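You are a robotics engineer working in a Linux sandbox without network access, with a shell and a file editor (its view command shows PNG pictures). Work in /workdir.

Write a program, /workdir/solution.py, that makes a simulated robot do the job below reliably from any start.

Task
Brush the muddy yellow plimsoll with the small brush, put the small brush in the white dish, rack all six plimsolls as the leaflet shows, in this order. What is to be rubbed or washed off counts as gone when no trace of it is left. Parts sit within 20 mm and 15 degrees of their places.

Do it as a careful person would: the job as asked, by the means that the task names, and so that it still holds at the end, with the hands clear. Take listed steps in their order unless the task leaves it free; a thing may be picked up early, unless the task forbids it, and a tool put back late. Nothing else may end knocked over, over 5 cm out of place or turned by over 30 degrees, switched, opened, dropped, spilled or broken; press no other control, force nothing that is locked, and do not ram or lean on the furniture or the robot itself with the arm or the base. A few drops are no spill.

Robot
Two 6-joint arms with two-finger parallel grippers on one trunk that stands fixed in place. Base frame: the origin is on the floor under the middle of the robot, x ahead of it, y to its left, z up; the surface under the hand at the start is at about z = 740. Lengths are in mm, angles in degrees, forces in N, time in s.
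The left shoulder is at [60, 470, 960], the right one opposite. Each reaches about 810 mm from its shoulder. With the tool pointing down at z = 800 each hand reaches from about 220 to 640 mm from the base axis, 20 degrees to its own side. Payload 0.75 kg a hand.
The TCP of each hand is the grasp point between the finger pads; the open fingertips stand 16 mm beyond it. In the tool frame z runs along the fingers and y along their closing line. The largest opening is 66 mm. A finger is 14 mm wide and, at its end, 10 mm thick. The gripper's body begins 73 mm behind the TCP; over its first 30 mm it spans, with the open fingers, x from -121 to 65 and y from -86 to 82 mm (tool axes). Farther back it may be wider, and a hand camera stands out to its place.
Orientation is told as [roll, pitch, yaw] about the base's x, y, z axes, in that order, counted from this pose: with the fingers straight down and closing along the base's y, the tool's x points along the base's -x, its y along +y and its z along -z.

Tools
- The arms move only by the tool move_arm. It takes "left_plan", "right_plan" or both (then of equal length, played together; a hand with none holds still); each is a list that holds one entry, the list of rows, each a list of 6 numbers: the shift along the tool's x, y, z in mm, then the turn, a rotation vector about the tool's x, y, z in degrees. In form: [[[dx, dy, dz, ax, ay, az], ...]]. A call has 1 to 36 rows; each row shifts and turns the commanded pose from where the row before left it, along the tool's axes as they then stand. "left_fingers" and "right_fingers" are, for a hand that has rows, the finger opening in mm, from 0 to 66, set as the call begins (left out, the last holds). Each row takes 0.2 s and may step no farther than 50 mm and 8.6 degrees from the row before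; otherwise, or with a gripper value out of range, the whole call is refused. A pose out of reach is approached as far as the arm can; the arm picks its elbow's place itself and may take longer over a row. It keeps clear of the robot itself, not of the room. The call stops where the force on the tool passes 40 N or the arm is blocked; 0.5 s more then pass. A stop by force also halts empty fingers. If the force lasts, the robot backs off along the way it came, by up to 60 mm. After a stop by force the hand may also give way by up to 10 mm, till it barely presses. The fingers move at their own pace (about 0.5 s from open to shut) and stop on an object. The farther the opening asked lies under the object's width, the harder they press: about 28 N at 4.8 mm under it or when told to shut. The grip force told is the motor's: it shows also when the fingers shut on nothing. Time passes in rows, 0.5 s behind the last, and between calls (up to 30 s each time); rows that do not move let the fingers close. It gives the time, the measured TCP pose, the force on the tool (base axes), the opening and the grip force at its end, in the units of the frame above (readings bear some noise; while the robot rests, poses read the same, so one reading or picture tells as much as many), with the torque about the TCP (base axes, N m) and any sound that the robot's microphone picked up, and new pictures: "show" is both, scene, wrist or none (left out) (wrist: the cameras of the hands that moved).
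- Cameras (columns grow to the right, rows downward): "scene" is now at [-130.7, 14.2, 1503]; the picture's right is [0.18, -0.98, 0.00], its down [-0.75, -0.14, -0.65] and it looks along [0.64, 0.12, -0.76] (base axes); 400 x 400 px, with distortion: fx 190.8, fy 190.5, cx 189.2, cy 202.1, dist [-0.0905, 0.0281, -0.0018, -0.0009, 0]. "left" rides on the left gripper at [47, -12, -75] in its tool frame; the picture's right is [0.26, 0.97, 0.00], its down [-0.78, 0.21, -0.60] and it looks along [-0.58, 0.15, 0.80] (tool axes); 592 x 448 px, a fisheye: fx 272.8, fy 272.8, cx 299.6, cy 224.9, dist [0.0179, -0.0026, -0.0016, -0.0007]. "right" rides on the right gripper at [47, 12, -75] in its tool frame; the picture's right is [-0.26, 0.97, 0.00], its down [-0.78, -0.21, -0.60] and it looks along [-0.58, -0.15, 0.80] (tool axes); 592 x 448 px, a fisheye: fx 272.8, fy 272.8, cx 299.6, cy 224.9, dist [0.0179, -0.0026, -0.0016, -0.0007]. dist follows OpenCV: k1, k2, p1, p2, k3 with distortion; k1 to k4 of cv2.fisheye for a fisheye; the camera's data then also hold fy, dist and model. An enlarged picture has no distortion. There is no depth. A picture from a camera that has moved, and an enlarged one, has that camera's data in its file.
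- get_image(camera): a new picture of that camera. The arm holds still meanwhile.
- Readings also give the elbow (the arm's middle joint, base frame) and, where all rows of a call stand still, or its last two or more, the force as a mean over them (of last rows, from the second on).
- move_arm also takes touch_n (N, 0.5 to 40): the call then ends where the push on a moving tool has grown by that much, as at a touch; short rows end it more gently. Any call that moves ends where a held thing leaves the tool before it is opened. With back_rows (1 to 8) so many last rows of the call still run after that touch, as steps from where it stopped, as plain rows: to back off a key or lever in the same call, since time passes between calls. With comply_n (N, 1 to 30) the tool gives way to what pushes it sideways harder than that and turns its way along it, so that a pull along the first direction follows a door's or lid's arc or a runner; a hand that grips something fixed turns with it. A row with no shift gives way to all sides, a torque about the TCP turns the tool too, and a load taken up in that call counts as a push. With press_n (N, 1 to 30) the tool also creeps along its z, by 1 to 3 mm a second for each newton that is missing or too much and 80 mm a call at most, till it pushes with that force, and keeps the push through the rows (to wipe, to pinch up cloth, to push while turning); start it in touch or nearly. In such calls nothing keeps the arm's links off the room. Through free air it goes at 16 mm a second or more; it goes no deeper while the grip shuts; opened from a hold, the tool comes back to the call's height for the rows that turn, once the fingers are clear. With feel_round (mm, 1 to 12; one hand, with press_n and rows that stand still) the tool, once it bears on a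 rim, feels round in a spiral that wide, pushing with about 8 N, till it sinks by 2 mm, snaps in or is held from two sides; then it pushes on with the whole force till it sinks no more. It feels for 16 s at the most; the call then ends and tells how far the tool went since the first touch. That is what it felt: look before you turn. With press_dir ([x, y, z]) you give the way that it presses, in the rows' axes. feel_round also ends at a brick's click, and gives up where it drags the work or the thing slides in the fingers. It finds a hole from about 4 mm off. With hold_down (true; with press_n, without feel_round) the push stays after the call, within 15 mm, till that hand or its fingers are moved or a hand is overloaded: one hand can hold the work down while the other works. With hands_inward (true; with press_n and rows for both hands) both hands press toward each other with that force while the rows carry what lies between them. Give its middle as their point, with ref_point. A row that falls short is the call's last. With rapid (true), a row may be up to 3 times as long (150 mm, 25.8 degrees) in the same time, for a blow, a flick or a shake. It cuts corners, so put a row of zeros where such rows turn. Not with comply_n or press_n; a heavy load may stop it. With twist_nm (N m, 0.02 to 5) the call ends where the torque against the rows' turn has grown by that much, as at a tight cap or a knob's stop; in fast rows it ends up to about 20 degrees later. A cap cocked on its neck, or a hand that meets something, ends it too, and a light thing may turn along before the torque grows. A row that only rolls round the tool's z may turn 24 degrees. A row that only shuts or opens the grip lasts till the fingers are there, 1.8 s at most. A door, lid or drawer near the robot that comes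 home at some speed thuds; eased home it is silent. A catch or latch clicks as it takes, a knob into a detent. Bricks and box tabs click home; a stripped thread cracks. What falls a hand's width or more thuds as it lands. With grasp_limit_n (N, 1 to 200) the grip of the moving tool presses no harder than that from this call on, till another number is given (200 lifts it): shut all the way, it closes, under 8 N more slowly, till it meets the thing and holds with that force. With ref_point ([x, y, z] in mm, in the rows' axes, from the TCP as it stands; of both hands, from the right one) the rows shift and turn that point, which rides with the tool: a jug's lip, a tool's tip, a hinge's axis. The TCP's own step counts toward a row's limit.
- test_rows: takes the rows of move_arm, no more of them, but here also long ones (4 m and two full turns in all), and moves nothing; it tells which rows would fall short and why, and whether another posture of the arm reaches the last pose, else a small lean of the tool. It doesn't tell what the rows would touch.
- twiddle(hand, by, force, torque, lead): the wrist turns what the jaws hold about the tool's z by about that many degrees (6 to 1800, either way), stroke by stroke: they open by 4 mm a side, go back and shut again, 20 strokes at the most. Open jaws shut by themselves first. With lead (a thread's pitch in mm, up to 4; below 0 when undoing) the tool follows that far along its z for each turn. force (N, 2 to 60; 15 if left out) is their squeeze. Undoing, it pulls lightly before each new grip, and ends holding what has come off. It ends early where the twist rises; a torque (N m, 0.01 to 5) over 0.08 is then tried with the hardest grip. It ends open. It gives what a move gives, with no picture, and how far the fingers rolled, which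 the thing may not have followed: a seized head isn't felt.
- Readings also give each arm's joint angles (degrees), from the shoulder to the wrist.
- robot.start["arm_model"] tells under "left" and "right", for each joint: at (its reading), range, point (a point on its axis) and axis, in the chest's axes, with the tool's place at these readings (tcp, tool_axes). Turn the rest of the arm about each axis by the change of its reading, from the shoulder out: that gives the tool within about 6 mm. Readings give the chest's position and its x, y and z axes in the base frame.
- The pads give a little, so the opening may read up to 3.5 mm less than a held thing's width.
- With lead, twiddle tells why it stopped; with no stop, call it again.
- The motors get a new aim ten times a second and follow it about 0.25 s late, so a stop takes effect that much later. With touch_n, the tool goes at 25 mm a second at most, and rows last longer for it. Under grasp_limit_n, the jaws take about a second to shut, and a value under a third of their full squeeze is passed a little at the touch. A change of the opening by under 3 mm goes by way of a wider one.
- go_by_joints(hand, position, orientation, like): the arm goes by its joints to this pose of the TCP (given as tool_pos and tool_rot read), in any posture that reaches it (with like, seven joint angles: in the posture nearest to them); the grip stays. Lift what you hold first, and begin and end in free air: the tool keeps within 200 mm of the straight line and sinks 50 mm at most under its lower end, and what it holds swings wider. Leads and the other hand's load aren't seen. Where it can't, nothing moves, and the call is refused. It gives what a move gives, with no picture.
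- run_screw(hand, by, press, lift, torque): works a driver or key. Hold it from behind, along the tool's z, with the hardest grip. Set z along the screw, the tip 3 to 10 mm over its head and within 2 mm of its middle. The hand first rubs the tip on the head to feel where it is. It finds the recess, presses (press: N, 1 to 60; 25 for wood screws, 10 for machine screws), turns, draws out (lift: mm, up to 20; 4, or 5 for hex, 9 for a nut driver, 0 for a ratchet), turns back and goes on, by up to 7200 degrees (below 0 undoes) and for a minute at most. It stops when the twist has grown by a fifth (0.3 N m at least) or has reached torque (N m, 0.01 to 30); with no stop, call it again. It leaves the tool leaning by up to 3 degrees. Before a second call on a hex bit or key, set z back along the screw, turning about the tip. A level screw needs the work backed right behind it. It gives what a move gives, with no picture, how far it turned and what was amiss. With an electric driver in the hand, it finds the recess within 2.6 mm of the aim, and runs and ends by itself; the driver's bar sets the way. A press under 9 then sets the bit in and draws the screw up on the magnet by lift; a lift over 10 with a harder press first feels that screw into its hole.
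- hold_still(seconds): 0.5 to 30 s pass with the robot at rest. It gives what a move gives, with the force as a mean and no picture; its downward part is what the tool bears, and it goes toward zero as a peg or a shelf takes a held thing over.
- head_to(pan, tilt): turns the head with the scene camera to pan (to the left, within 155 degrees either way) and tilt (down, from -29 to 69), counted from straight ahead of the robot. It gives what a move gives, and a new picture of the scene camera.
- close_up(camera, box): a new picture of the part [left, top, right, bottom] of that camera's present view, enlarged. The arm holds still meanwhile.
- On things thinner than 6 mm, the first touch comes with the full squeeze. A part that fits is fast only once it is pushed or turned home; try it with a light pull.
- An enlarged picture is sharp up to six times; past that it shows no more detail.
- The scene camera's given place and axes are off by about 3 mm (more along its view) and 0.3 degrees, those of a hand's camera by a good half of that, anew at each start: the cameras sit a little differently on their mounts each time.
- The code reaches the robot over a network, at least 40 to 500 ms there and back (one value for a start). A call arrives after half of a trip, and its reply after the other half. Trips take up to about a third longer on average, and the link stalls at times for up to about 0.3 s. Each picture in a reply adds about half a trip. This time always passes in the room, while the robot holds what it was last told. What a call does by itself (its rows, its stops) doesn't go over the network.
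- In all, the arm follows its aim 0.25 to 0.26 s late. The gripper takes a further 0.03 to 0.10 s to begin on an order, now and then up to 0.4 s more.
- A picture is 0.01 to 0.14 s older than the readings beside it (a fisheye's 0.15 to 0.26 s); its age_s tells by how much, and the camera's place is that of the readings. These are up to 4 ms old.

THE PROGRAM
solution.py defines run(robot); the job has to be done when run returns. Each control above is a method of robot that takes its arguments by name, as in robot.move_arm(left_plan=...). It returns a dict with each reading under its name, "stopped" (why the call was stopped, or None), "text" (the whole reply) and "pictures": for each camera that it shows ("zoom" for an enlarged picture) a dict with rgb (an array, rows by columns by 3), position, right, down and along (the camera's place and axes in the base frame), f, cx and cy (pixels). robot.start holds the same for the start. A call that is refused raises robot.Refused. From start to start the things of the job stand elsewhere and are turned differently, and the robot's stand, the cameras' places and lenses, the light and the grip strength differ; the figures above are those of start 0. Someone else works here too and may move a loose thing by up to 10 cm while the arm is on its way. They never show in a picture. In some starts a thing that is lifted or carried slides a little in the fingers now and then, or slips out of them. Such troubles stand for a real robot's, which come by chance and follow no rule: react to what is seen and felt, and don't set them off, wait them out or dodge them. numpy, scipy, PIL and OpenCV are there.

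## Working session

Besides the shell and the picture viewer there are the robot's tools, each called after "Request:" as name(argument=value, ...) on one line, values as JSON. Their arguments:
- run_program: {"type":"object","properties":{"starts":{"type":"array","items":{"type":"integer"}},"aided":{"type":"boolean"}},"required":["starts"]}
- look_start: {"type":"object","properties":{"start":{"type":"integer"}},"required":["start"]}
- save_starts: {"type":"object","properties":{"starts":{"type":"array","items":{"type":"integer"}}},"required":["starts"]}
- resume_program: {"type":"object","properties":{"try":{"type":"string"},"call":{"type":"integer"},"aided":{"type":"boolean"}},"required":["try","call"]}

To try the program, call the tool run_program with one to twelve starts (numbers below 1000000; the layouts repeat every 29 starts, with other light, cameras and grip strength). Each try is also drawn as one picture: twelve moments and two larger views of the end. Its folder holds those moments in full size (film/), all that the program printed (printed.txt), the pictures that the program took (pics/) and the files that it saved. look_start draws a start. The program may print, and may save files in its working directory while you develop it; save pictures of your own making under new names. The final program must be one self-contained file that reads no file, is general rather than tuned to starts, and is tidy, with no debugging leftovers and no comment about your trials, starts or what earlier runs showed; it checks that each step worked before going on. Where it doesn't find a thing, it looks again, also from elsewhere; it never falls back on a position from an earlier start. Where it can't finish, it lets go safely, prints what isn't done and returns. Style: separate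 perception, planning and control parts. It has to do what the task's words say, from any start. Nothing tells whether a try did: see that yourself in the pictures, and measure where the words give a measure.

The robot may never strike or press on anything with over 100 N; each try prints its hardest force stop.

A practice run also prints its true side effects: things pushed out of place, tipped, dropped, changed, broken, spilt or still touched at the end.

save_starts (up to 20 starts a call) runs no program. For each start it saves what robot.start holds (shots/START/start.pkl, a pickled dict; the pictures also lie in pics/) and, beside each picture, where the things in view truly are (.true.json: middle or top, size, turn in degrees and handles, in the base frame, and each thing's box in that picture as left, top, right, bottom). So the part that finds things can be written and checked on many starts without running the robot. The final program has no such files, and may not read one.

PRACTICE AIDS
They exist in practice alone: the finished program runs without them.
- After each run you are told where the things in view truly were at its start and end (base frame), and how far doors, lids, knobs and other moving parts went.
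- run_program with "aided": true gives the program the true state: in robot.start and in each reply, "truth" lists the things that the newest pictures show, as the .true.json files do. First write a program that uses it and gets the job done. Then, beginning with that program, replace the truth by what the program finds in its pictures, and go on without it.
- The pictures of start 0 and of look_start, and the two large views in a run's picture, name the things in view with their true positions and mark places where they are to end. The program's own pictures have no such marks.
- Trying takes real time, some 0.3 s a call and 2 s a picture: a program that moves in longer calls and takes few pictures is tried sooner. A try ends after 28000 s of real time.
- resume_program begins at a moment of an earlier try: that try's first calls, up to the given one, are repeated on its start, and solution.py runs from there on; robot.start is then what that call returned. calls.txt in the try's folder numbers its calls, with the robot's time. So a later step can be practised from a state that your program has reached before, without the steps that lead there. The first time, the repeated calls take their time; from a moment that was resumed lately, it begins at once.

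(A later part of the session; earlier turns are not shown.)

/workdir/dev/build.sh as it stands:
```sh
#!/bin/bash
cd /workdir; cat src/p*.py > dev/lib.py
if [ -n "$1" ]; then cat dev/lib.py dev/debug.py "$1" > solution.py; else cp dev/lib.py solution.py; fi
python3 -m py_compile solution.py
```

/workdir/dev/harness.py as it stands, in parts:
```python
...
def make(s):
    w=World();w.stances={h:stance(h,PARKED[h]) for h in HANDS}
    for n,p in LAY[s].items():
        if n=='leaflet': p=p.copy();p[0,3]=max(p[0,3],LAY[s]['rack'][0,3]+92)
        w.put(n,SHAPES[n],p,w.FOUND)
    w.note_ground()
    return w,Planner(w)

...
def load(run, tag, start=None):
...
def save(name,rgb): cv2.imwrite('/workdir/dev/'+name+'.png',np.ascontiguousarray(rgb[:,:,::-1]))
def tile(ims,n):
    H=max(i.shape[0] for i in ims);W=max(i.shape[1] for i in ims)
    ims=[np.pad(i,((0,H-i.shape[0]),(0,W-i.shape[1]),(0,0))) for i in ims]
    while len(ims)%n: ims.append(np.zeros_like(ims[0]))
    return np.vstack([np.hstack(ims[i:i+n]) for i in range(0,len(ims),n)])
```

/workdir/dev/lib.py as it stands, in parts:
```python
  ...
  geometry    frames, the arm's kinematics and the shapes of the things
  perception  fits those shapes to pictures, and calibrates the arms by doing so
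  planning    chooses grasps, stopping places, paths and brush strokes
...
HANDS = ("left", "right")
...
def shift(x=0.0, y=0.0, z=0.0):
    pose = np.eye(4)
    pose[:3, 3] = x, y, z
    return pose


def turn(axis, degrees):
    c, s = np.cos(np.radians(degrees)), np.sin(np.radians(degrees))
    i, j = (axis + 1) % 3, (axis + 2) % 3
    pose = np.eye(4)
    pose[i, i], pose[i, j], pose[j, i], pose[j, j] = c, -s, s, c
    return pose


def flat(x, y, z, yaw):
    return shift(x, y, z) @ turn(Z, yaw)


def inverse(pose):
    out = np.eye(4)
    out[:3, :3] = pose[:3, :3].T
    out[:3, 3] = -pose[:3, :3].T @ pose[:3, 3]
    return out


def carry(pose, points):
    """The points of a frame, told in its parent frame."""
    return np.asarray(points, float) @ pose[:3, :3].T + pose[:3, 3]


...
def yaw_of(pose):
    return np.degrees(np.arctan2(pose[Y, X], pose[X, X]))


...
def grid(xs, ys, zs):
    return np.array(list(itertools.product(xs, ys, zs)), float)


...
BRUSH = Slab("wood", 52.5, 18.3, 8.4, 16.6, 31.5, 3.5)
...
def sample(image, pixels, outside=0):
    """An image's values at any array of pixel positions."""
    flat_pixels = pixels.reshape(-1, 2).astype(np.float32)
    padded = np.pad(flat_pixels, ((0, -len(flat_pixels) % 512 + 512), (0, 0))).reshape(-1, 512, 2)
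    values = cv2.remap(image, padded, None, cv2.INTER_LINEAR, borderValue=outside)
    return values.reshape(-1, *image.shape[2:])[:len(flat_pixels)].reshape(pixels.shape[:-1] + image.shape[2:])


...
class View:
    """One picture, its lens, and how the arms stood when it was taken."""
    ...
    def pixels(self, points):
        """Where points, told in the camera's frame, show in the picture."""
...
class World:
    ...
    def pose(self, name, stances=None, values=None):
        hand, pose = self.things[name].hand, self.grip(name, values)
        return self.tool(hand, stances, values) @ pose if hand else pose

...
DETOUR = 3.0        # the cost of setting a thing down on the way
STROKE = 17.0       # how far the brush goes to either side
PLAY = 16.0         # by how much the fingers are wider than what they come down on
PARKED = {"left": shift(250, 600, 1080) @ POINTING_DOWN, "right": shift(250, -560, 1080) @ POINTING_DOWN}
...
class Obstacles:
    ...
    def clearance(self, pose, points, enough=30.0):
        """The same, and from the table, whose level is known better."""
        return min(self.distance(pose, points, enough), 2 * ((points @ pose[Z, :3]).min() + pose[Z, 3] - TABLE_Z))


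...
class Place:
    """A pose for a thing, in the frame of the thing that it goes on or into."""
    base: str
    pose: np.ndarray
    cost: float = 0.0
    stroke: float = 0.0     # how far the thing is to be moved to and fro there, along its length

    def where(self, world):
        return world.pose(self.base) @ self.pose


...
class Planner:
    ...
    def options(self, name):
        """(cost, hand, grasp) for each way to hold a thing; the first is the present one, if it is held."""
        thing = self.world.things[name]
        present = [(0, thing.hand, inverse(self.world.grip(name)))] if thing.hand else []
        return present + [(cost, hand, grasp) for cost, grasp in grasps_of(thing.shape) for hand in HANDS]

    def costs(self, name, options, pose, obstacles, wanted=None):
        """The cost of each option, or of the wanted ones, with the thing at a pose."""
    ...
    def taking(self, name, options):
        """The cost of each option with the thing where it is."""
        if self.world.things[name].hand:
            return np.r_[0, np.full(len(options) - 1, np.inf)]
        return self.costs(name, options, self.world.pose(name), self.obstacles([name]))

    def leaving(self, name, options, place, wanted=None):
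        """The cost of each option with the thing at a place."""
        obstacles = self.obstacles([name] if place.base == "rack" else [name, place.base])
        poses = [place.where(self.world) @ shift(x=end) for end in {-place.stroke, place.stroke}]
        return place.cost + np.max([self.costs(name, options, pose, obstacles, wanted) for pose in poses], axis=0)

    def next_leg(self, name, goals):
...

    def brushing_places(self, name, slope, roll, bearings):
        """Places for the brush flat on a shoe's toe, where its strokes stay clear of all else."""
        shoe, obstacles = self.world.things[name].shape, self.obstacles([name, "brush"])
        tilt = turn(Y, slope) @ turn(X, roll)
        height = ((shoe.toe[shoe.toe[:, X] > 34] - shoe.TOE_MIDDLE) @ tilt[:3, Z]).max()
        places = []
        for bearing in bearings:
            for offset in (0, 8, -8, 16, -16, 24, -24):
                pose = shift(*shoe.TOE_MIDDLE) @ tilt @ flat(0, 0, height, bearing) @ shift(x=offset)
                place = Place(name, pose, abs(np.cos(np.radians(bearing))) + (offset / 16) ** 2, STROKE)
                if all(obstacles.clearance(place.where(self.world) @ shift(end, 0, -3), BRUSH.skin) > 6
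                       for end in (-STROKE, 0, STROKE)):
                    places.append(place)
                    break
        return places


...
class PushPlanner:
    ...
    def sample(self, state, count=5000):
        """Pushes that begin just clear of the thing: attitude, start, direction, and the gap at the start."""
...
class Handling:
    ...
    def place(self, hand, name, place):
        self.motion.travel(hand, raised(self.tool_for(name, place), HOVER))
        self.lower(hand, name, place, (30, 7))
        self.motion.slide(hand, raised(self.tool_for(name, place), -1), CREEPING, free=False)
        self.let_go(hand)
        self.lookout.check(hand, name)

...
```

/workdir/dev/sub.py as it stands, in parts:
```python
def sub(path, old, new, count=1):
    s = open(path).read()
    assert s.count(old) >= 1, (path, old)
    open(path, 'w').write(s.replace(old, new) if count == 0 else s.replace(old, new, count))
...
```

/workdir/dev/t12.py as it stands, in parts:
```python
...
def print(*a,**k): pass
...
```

View /workdir/dev/m.png

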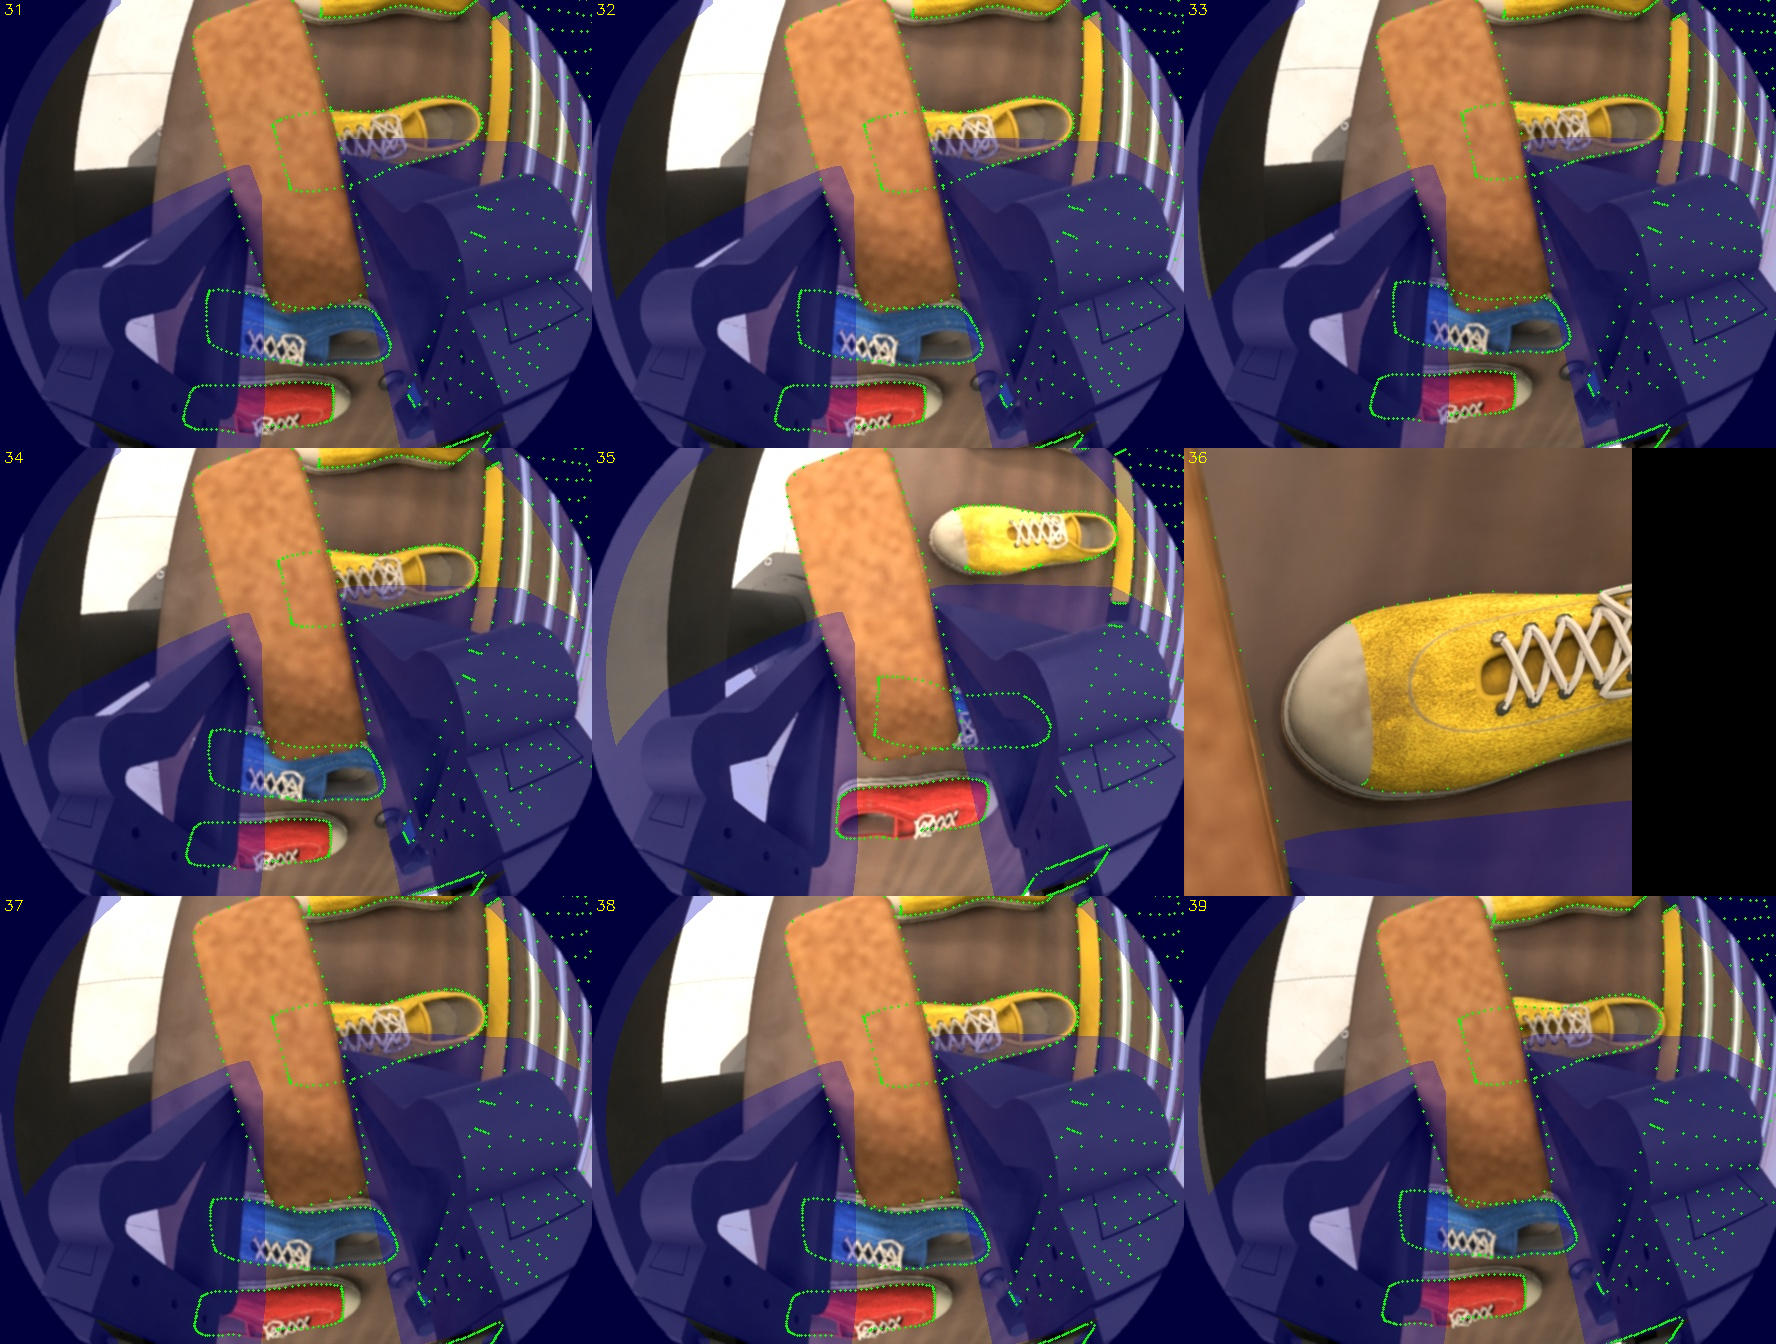

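```bash
cd /workdir; for s in 14 72 101; do grep -E "EXP|MUD" runs/022_start$s/printed.txt | cut -c1-150; echo; done; grep -E "MUD" runs/018_start0/printed.txt runs/021_start27/printed.txt; cat > dev/t18.py <<'E'
exec(open('/workdir/dev/harness.py').read())
ims=[cv2.imread(f'/workdir/runs/{d}/toe.png')[:,:,::-1] for d in ('022_start14','022_start43','022_start72','022_start101','018_start0')]
ims=[cv2.resize(i,None,fx=.7,fy=.7) for i in ims]
save('m',tile(ims,1))
E
python dev/t18.py
```

```text
MUD 5.85 cap 0.0820 canvas 0.1690
EXP 0 0 -90 infeasible
EXP 0 0 -90 infeasible
EXP slope 5 roll 0 bearing -90 depth 6 n 2: Fz 5.9 5.1 short 3.8 2.9 truth ([371.0, 149.0], -153.0, 0) -> ([374.0, 156.0], -157.0, 0) est move [-5.6 -
MUD 5.01 cap 0.0701 canvas 0.1441
EXP 5 0 -90 infeasible
EXP 10 0 -90 infeasible
EXP 15 0 -90 infeasible

MUD 5.95 cap 0.0833 canvas 0.1699
EXP 5 0 -90 infeasible
EXP 5 0 -90 infeasible
EXP 5 0 -90 infeasible
EXP 5 0 -45 infeasible
EXP 5 0 -135 infeasible
EXP 10 0 -45 infeasible
EXP 10 0 -135 infeasible

MUD 6.58 cap 0.0922 canvas 0.1681
EXP slope 15 roll 0 bearing -90 depth 4 n 2: Fz 5.4 5.3 short 2.9 1.7 truth ([371.0, 149.0], -153.0, 0) -> ([374.0, 155.0], -156.0, 0) est move [-4.8 
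MUD 4.86 cap 0.0681 canvas 0.1476
EXP slope 15 roll 0 bearing -90 depth 4 n 2: Fz 4.3 3.8 short 2.9 1.6 truth ([374.0, 155.0], -156.0, 0) -> ([377.0, 159.0], -161.0, 0) est move [-4.6 
MUD 4.05 cap 0.0567 canvas 0.1239
    lo.check(hand, MUDDY); lo.check(hand, 'brush')

runs/018_start0/printed.txt:MUD 0.80 cap 0.0026 canvas 0.0558
runs/018_start0/printed.txt:MUD 0.70 cap 0.0030 canvas 0.0487
runs/021_start27/printed.txt:MUD 0.38 cap 0.0044 canvas 0.0265
runs/021_start27/printed.txt:MUD 0.36 cap 0.0050 canvas 0.0167
```

View /workdir/dev/m.png

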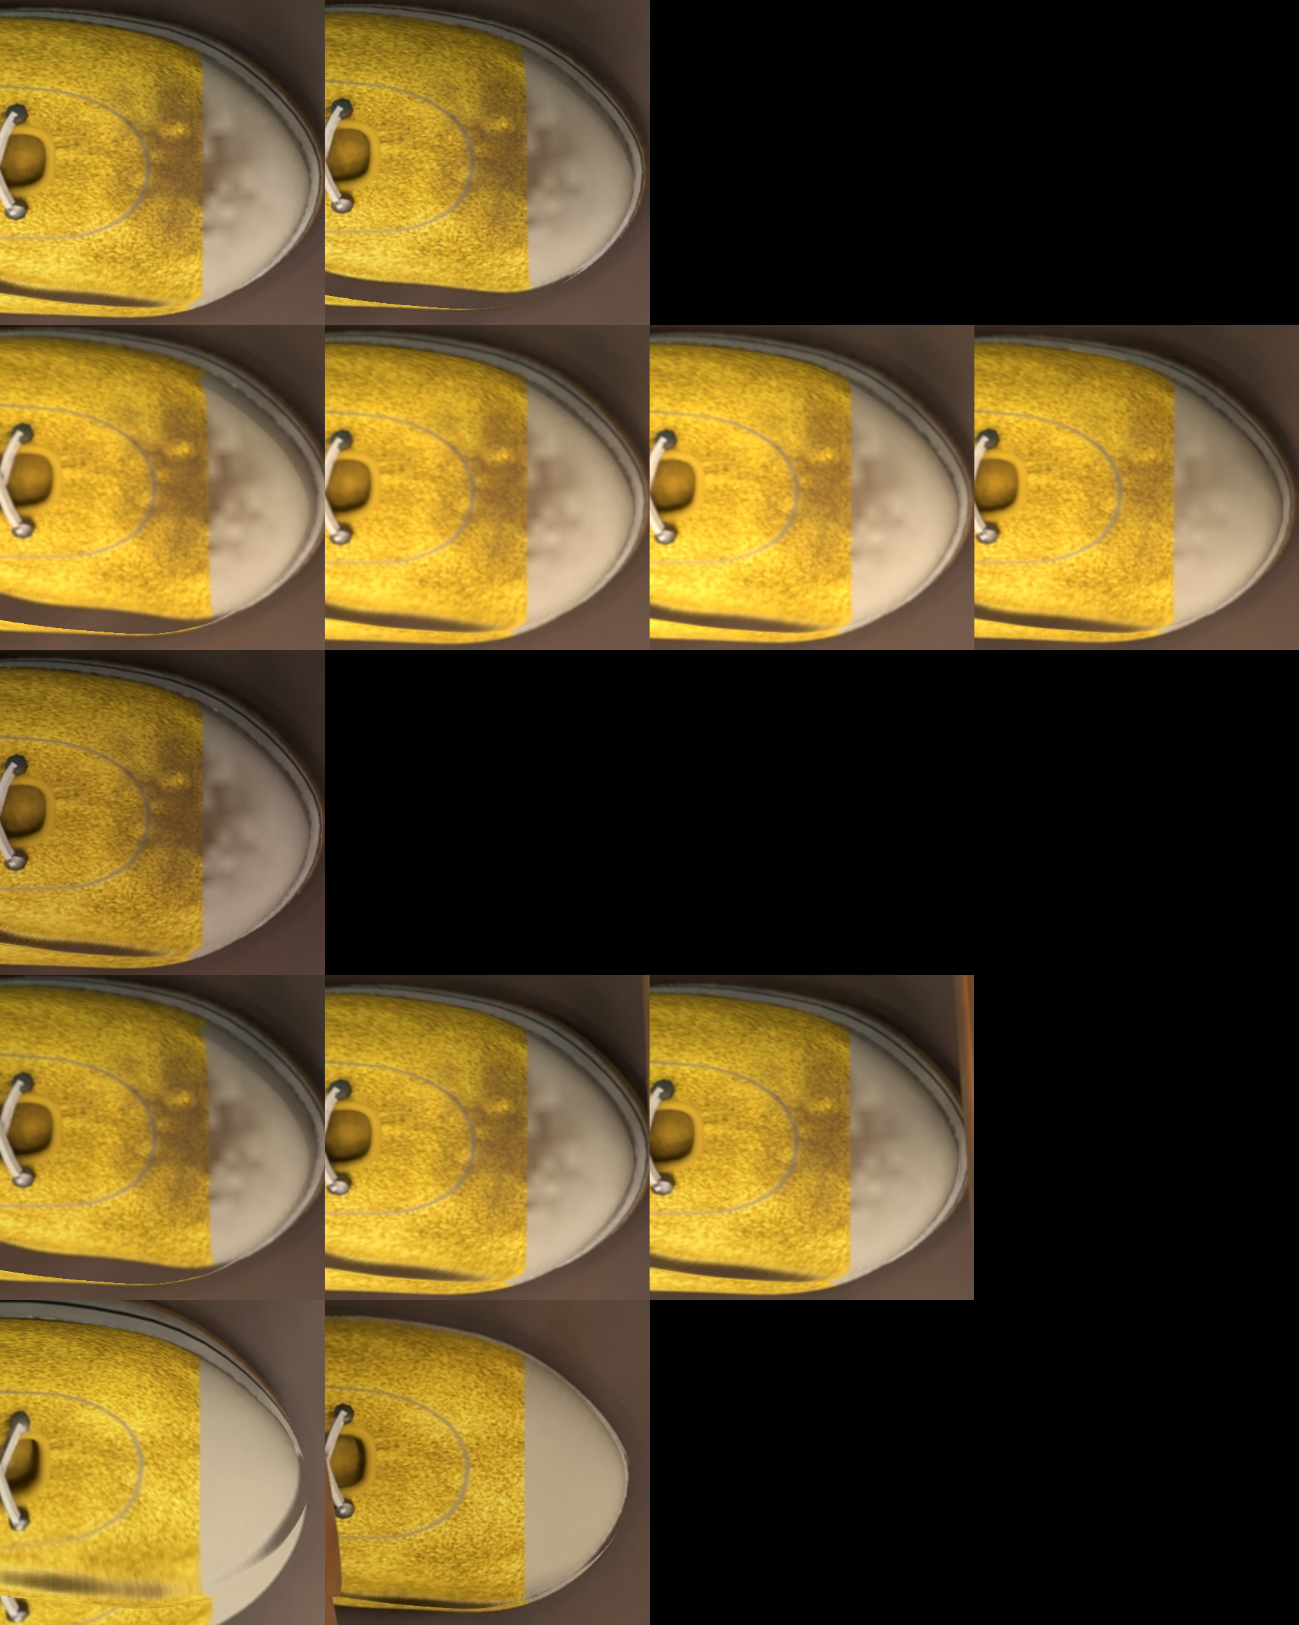

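```bash
cd /workdir; cat dev/t12.py; cat dev/sub.py; cat dev/t10.py; cat dev/t7.py
```

```text
exec(open('/workdir/dev/harness.py').read())
M='left yellow plimsoll'
def bring(w,pl,name,goals,log):
    for k in range(8):
        t0=time.time()
        c=pl.taking(name,pl.options(name)).min()
        if c>5:
            p=PushPlanner(pl,name).plan()
            log.append(f'PUSH({name},{c:.1f},{time.time()-t0:.0f}s)')
            if p: w.put(name,SHAPES[name],p.outcome,w.FOUND);continue
        g=goals()
        if not g: log.append('NOGOAL');return
        leg=pl.next_leg(name,g)
        q=leg.place.where(w)
        log.append(f"{''.join(x[0] for x in name.split())}:{leg.hand[0]}{leg.cost:.1f}"+('' if leg.final else f"@({q[0,3]:.0f},{q[1,3]:.0f},{q[2,3]-740:.0f},{yaw_of(q):.0f})")+(f'[{time.time()-t0:.0f}s]' if time.time()-t0>3 else '')+(f' x{leg.grasp[0,3]:.0f} b{yaw_of(leg.place.pose):.0f} n{len(g)}' if leg.place.stroke else ''))
        if not np.isfinite(leg.cost): log.append('FAIL');return
        if leg.place.stroke: return leg
        w.put(name,SHAPES[name],q,w.FOUND)
        if leg.final: return leg
    log.append('FAIL')
import builtins;_p=print
def print(*a,**k): pass
for s in map(int,sys.argv[1:]):
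    w,pl=make(s);log=[]
    leg=bring(w,pl,'brush',lambda:pl.brushing_places(M,15,0,np.arange(-180,180,15)),log)
    if leg: w.put('brush',BRUSH,inverse(leg.grasp),w.IN_HAND,leg.hand)
    bring(w,pl,'brush',lambda:[Place('dish',flat(0,0,DISH_FLOOR,a)) for a in (0,180)],log)
    for n,sh in sorted(PLIMSOLLS.items(),key=lambda i:(COLOURS.index(i[1].colour),gap(w.pose('rack')@RACK.place_of(i[1]),w.pose(i[0]))[0])): bring(w,pl,n,lambda:[Place('rack',RACK.place_of(sh))],log)
    _p(s,*log,flush=True)
def sub(path, old, new, count=1):
    s = open(path).read()
    assert s.count(old) >= 1, (path, old)
    open(path, 'w').write(s.replace(old, new) if count == 0 else s.replace(old, new, count))
g='src/p1_geometry.py'; sh='src/p2_shapes.py'; w='src/p3_perception.py'; p='src/p4a_planning.py'; b='src/p4b_pushing.py'; c='src/p5_control.py'; j='src/p6_job.py'
exec(open('/workdir/dev/harness.py').read())
def draw(w,name,p,pose0):
    S=1.6;c=pose0[:2,3]
    im=np.full((400,440,3),255,np.uint8)
    def px(q): return np.c_[220-(q[:,1]-c[1])*S,200-(q[:,0]-c[0])*S].astype(np.int32)
    for n in w.things:
        for q,so in w.solids([n]): cv2.polylines(im,[cv2.convexHull(px(carry(q,so.corners)))],True,(200,100,0) if n==name else (90,90,90),1)
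    if p:
        for so in w.things[name].shape.solids: cv2.polylines(im,[cv2.convexHull(px(carry(p.outcome,so.corners)))],True,(0,160,0),1)
        for t,col in ((p.start,(0,0,255)),(p.end,(255,0,255))):
            for f in np.split(carry(t,finger_points(p.opening)),2):
                for h,th in ((31,2),(64,1)):
                    if (f[:,2]<740+h).sum()>2: cv2.polylines(im,[cv2.convexHull(px(f[f[:,2]<740+h]))],True,col,th)
    return im
ims=[]
for a in sys.argv[1:]:
    s=int(a.rstrip('ybm'))
    name={'y':'right yellow plimsoll','b':'right blue plimsoll','m':'left yellow plimsoll'}.get(a[-1],'brush')
    w,pl=make(s);pose0=w.pose(name)
    for k in range(6):
        c=pl.taking(name,pl.options(name)).min()
        print(s,k,'taking',c)
        if c<3: break
        t0=time.time();pp=PushPlanner(pl,name);t1=time.time();p=pp.plan();print('  times',t1-t0,time.time()-t1,len(pp.attitudes))
        im=draw(w,name,p,pose0);cv2.putText(im,f'{a} {k} '+(f'{p.hand} o{p.opening} z{(p.start[:3,2]).round(2)}' if p else ''),(3,14),0,.45,(0,0,0));ims.append(im)
        if not p: break
        w.put(name,SHAPES[name],p.outcome,w.FOUND)
save('m',tile(ims,4))
exec(open('/workdir/dev/harness.py').read())
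S=0.42
ims=[]
for s in range(29):
    w,pl=make(s)
    im=np.full((330,460,3),255,np.uint8)
    def px(p): return np.c_[(650-p[:,1])*S,(830-p[:,0])*S].astype(np.int32)
    for n,t in w.things.items():
        col={'red':(220,0,0),'yellow':(200,170,0),'blue':(0,0,220)}.get(getattr(t.shape,'colour',None),(90,90,90))
        if n=='brush': col=(200,100,0)
        for p,so in w.solids([n]):
            h=cv2.convexHull(px(carry(p,so.corners)))
            if n=='brush' or n=='left yellow plimsoll': cv2.fillConvexPoly(im,h,col)
            else: cv2.polylines(im,[h],True,col,1)
        if n in PLIMSOLLS: cv2.circle(im,tuple(px(carry(w.pose(n),[[60,0,0]]))[0]),3,(0,0,0),-1)
    for h in HANDS: cv2.circle(im,tuple(px(SHOULDER[h][None,:3,3])[0]),4,(0,0,0),-1)
    b=inverse(w.pose('rack'))@w.pose('brush')
    cv2.putText(im,f"{s} {b[0,3]:.0f},{b[1,3]:.0f} y{yaw_of(b):.0f} rack yaw {yaw_of(w.pose('rack')):.0f}",(3,14),0,.5,(0,0,0))
    ims.append(im)
ims+= [ims[0]*0]*1
cv2.imwrite('dev/m.png',np.vstack([np.hstack(ims[i:i+4]) for i in range(0,16,4)])[:,:,::-1])
ims+= [ims[0]*0]*2
cv2.imwrite('dev/m2.png',np.vstack([np.hstack(ims[i:i+4]) for i in range(16,32,4)])[:,:,::-1])
```

```bash
cd /workdir; cp -r src bak/src_ctx4; cat > /tmp/ed.py <<'E'
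exec(open('dev/sub.py').read())
sub(p,'''STROKE = 17.0       # how far the brush goes to either side
''','''STROKE = 16.0       # how far the brush goes to either side
SLOPE = 11.0        # of the brush's face, down towards the toe
''')
sub(p,'''    stroke: float = 0.0     # how far the thing is to be moved to and fro there, along its length
''','''    contact: float = None   # for brushing: where along its length the brush bears, amid its strokes
''')
sub(p,'''        poses = [place.where(self.world) @ shift(x=end) for end in {-place.stroke, place.stroke}]
        return place.cost + np.max([self.costs(name, options, pose, obstacles, wanted) for pose in poses], axis=0)
''','''        pose = place.where(self.world)
        if place.contact is None:
            return place.cost + self.costs(name, options, pose, obstacles, wanted)
        levers = np.array([grasp[X, 3] - place.contact for _, _, grasp in options])
        ends = [self.costs(name, options, pose @ shift(x=end), obstacles, wanted) for end in (-STROKE, STROKE)]
        return place.cost + (levers / 18) ** 2 + np.maximum(*ends)
''')
s=open(p).read()
i=s.index('    def brushing_places')
s=s[:i]+'''    def brushing_places(self, name):
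        """Places for the brush across a shoe's toe, where its strokes stay clear of all else.

        Strokes along the shoe would shove it away, and a hold far from the contact lets the brush swing.
        """
        shoe, obstacles = self.world.things[name].shape, self.obstacles([name, "brush"])
        tilt = turn(Y, SLOPE)
        height = ((shoe.toe[shoe.toe[:, X] > 34] - shoe.TOE_MIDDLE) @ tilt[:3, Z]).max()
        places = [Place(name, shift(*shoe.TOE_MIDDLE) @ tilt @ flat(0, 0, height, across + askew) @ shift(x=-contact),
                        (askew / 20) ** 2 + (contact / 24) ** 2, contact)
                  for across, askew, contact in grid((90, -90), (0, 14, -14, 28, -28), (0, 12, -12, 24, -24))]
        return [place for place in places
                if all(obstacles.clearance(place.where(self.world) @ shift(end, 0, -3), BRUSH.skin) > 6
                       for end in (-STROKE, STROKE))]
'''
open(p,'w').write(s)
E
python /tmp/ed.py; ./dev/build.sh dev/e0.py; cat > dev/t19.py <<'E'
exec(open('/workdir/dev/harness.py').read())
M='left yellow plimsoll'
for s in range(29):
    w,pl=make(s);t0=time.time()
    g=pl.brushing_places(M);op=pl.options('brush')
    L=np.array([pl.leaving('brush',op,x) for x in g]) if g else np.full((1,len(op)),np.inf)
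    out=[]
    for h in HANDS:
        m=np.array([o[1]==h for o in op]);Lh=np.where(m,L,np.inf);i,k=np.unravel_index(Lh.argmin(),Lh.shape)
        out.append(f"{h} {Lh.min():.1f}"+(f" b{yaw_of(g[i].pose):.0f} c{g[i].contact:.0f} x{op[k][2][0,3]:.0f}" if np.isfinite(Lh.min()) else ''))
    T=pl.taking('brush',op)
    q=w.pose(M);b=w.pose('brush')
    print(s,f"shoe ({q[0,3]:.0f},{q[1,3]:.0f},{yaw_of(q):.0f}) brush ({b[0,3]:.0f},{b[1,3]:.0f},{yaw_of(b):.0f}) n{len(g)}",*out,f"take {T.min():.1f} direct {(L+T).min():.1f} [{time.time()-t0:.0f}s]",flush=True)
E
OMP_NUM_THREADS=1 python dev/t19.py
```

```text
0 shoe (358,151,-169) brush (523,-98,12) n36 left 0.0 b90 c0 x0 right 0.7 b-90 c0 x0 take inf direct inf [24s]
1 shoe (363,146,-177) brush (530,-119,-16) n22 left 0.0 b90 c0 x0 right 0.8 b90 c0 x0 take 2.2 direct inf [15s]
2 shoe (348,166,173) brush (503,-131,0) n14 left 1.0 b-90 c12 x15 right 3.5 b-76 c24 x15 take 0.0 direct 5.1 [9s]
3 shoe (305,187,-178) brush (483,56,13) n20 left 7.5 b118 c-12 x15 right 6.4 b118 c-12 x0 take inf direct inf [6s]
4 shoe (345,183,177) brush (484,-105,-25) n2 left 4.0 b-118 c24 x15 right inf take 2.7 direct inf [1s]
5 shoe (376,149,178) brush (487,-112,-8) n32 left 0.0 b90 c0 x0 right 1.2 b90 c0 x0 take 4.4 direct inf [20s]
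6 shoe (313,158,174) brush (540,-41,-10) n40 left 3.7 b62 c12 x0 right 6.2 b118 c-12 x15 take inf direct inf [13s]
7 shoe (382,115,158) brush (513,-110,-10) n50 left 0.0 b90 c0 x0 right 1.0 b90 c0 x0 take 6.2 direct inf [44s]
8 shoe (422,4,-165) brush (554,-137,9) n46 left 0.1 b90 c0 x0 right 0.0 b90 c0 x0 take inf direct inf [43s]
9 shoe (369,118,175) brush (601,-115,6) n34 left 0.0 b90 c0 x0 right 0.8 b90 c0 x0 take 2.9 direct 4.9 [27s]
10 shoe (369,136,-170) brush (613,-133,-24) n44 left 0.0 b90 c0 x0 right 0.8 b90 c0 x0 take inf direct inf [31s]
11 shoe (311,79,-179) brush (571,-155,-11) n30 left 4.8 b118 c0 x15 right 4.6 b118 c-12 x0 take 4.6 direct inf [13s]
12 shoe (304,24,179) brush (550,-250,-32) n24 left 7.3 b62 c-12 x-40 right 7.0 b118 c-12 x15 take 0.8 direct 9.2 [9s]
13 shoe (380,138,-169) brush (518,-106,-15) n18 left 0.5 b90 c12 x15 right 1.2 b90 c12 x15 take inf direct inf [13s]
14 shoe (371,149,-153) brush (580,-142,1) n44 left 0.0 b90 c0 x0 right 0.8 b90 c0 x0 take 0.3 direct 1.3 [35s]
15 shoe (326,132,179) brush (597,-163,3) n32 left 3.0 b62 c0 x0 right 3.0 b118 c0 x0 take 1.9 direct 12.0 [15s]
16 shoe (376,164,179) brush (563,-96,10) n12 left 1.0 b76 c-12 x-15 right 2.2 b76 c-12 x0 take inf direct inf [9s]
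17 shoe (379,151,-173) brush (597,-100,13) n40 left 0.0 b90 c0 x0 right 1.0 b90 c0 x0 take 8.3 direct 13.7 [29s]
18 shoe (383,143,151) brush (489,-101,-17) n34 left 0.1 b90 c0 x0 right 2.5 b90 c-12 x0 take inf direct inf [28s]
19 shoe (314,109,173) brush (566,-162,-13) n10 left 5.0 b90 c-24 x-30 right 7.0 b118 c-24 x0 take 4.4 direct inf [4s]
20 shoe (334,157,175) brush (603,-97,-4) n44 left 1.9 b-104 c0 x0 right 3.1 b104 c-12 x0 take inf direct inf [21s]
21 shoe (355,162,180) brush (577,-160,-12) n30 left 0.0 b90 c0 x0 right 1.2 b90 c0 x0 take 0.3 direct 4.2 [19s]
22 shoe (347,159,-180) brush (583,-119,20) n30 left 0.0 b90 c0 x0 right 1.0 b90 c0 x0 take 0.5 direct 4.1 [17s]
23 shoe (309,-46,-178) brush (538,-258,14) n40 left 5.8 b62 c0 x-15 right 4.7 b118 c-12 x0 take 3.0 direct 10.4 [16s]
24 shoe (369,109,-180) brush (555,-108,-15) n8 left 0.5 b90 c12 x15 right 0.8 b90 c12 x15 take inf direct inf [6s]
25 shoe (320,102,158) brush (496,-136,-15) n20 left 1.3 b76 c0 x0 right 10.3 b118 c-24 x15 take inf direct inf [10s]
26 shoe (351,128,168) brush (527,-133,-39) n42 left 0.3 b-90 c0 x0 right 1.3 b104 c0 x0 take 0.2 direct 8.2 [28s]
27 shoe (377,122,164) brush (503,-110,12) n46 left 0.0 b90 c0 x0 right 0.9 b90 c0 x0 take 3.1 direct 6.6 [38s]
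28 shoe (337,113,175) brush (529,-108,1) n20 left 1.9 b76 c-12 x-15 right 2.3 b104 c-12 x0 take inf direct inf [12s]
```

```bash
cd /workdir; ls shots | head -40; ls shots/0 shots/0/pics; cat > dev/t20.py <<'E'
exec(open('/workdir/dev/harness.py').read())
ims=[]
for s in (0,3,4,12,19,23):
    st=pickle.load(open(f'/workdir/shots/{s}/start.pkl','rb'))
    v=View('scene',st['pictures']['scene'],{})
    xs,ys=np.meshgrid(np.arange(1000,50,-2.5),np.arange(900,-800,-2.5),indexing='ij')
    P=np.stack([xs,ys,0*xs+740],-1)
    px=v.pixels(carry(inverse(v.pose),P))
    im=sample(v.rgb,px).copy()
    w,pl=make(s)
    c=w.ground.corners;c=c[c[:,2]==0]
    cv2.polylines(im,[cv2.convexHull(np.c_[(900-c[:,1])/2.5,(1000-c[:,0])/2.5].astype(np.int32))],True,(0,255,0))
    for x in range(100,1000,100): cv2.putText(im,str(x),(0,int((1000-x)/2.5)),0,.35,(255,255,0))
    for y in range(-700,900,100): cv2.putText(im,str(y),(int((900-y)/2.5),10),0,.3,(255,255,0))
    ims.append(im)
save('m',tile(ims,2))
E
python dev/t20.py
```

```text
0
1
10
11
12
13
14
15
16
17
18
19
2
20
21
22
23
24
25
26
27
28
3
4
5
6
7
8
9
shots/0:
pics
start.pkl

shots/0/pics:
000_left.json
000_left.png
000_left.true.json
000_right.json
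000_right.png
000_right.true.json
000_scene.json
000_scene.png
000_scene.true.json
```

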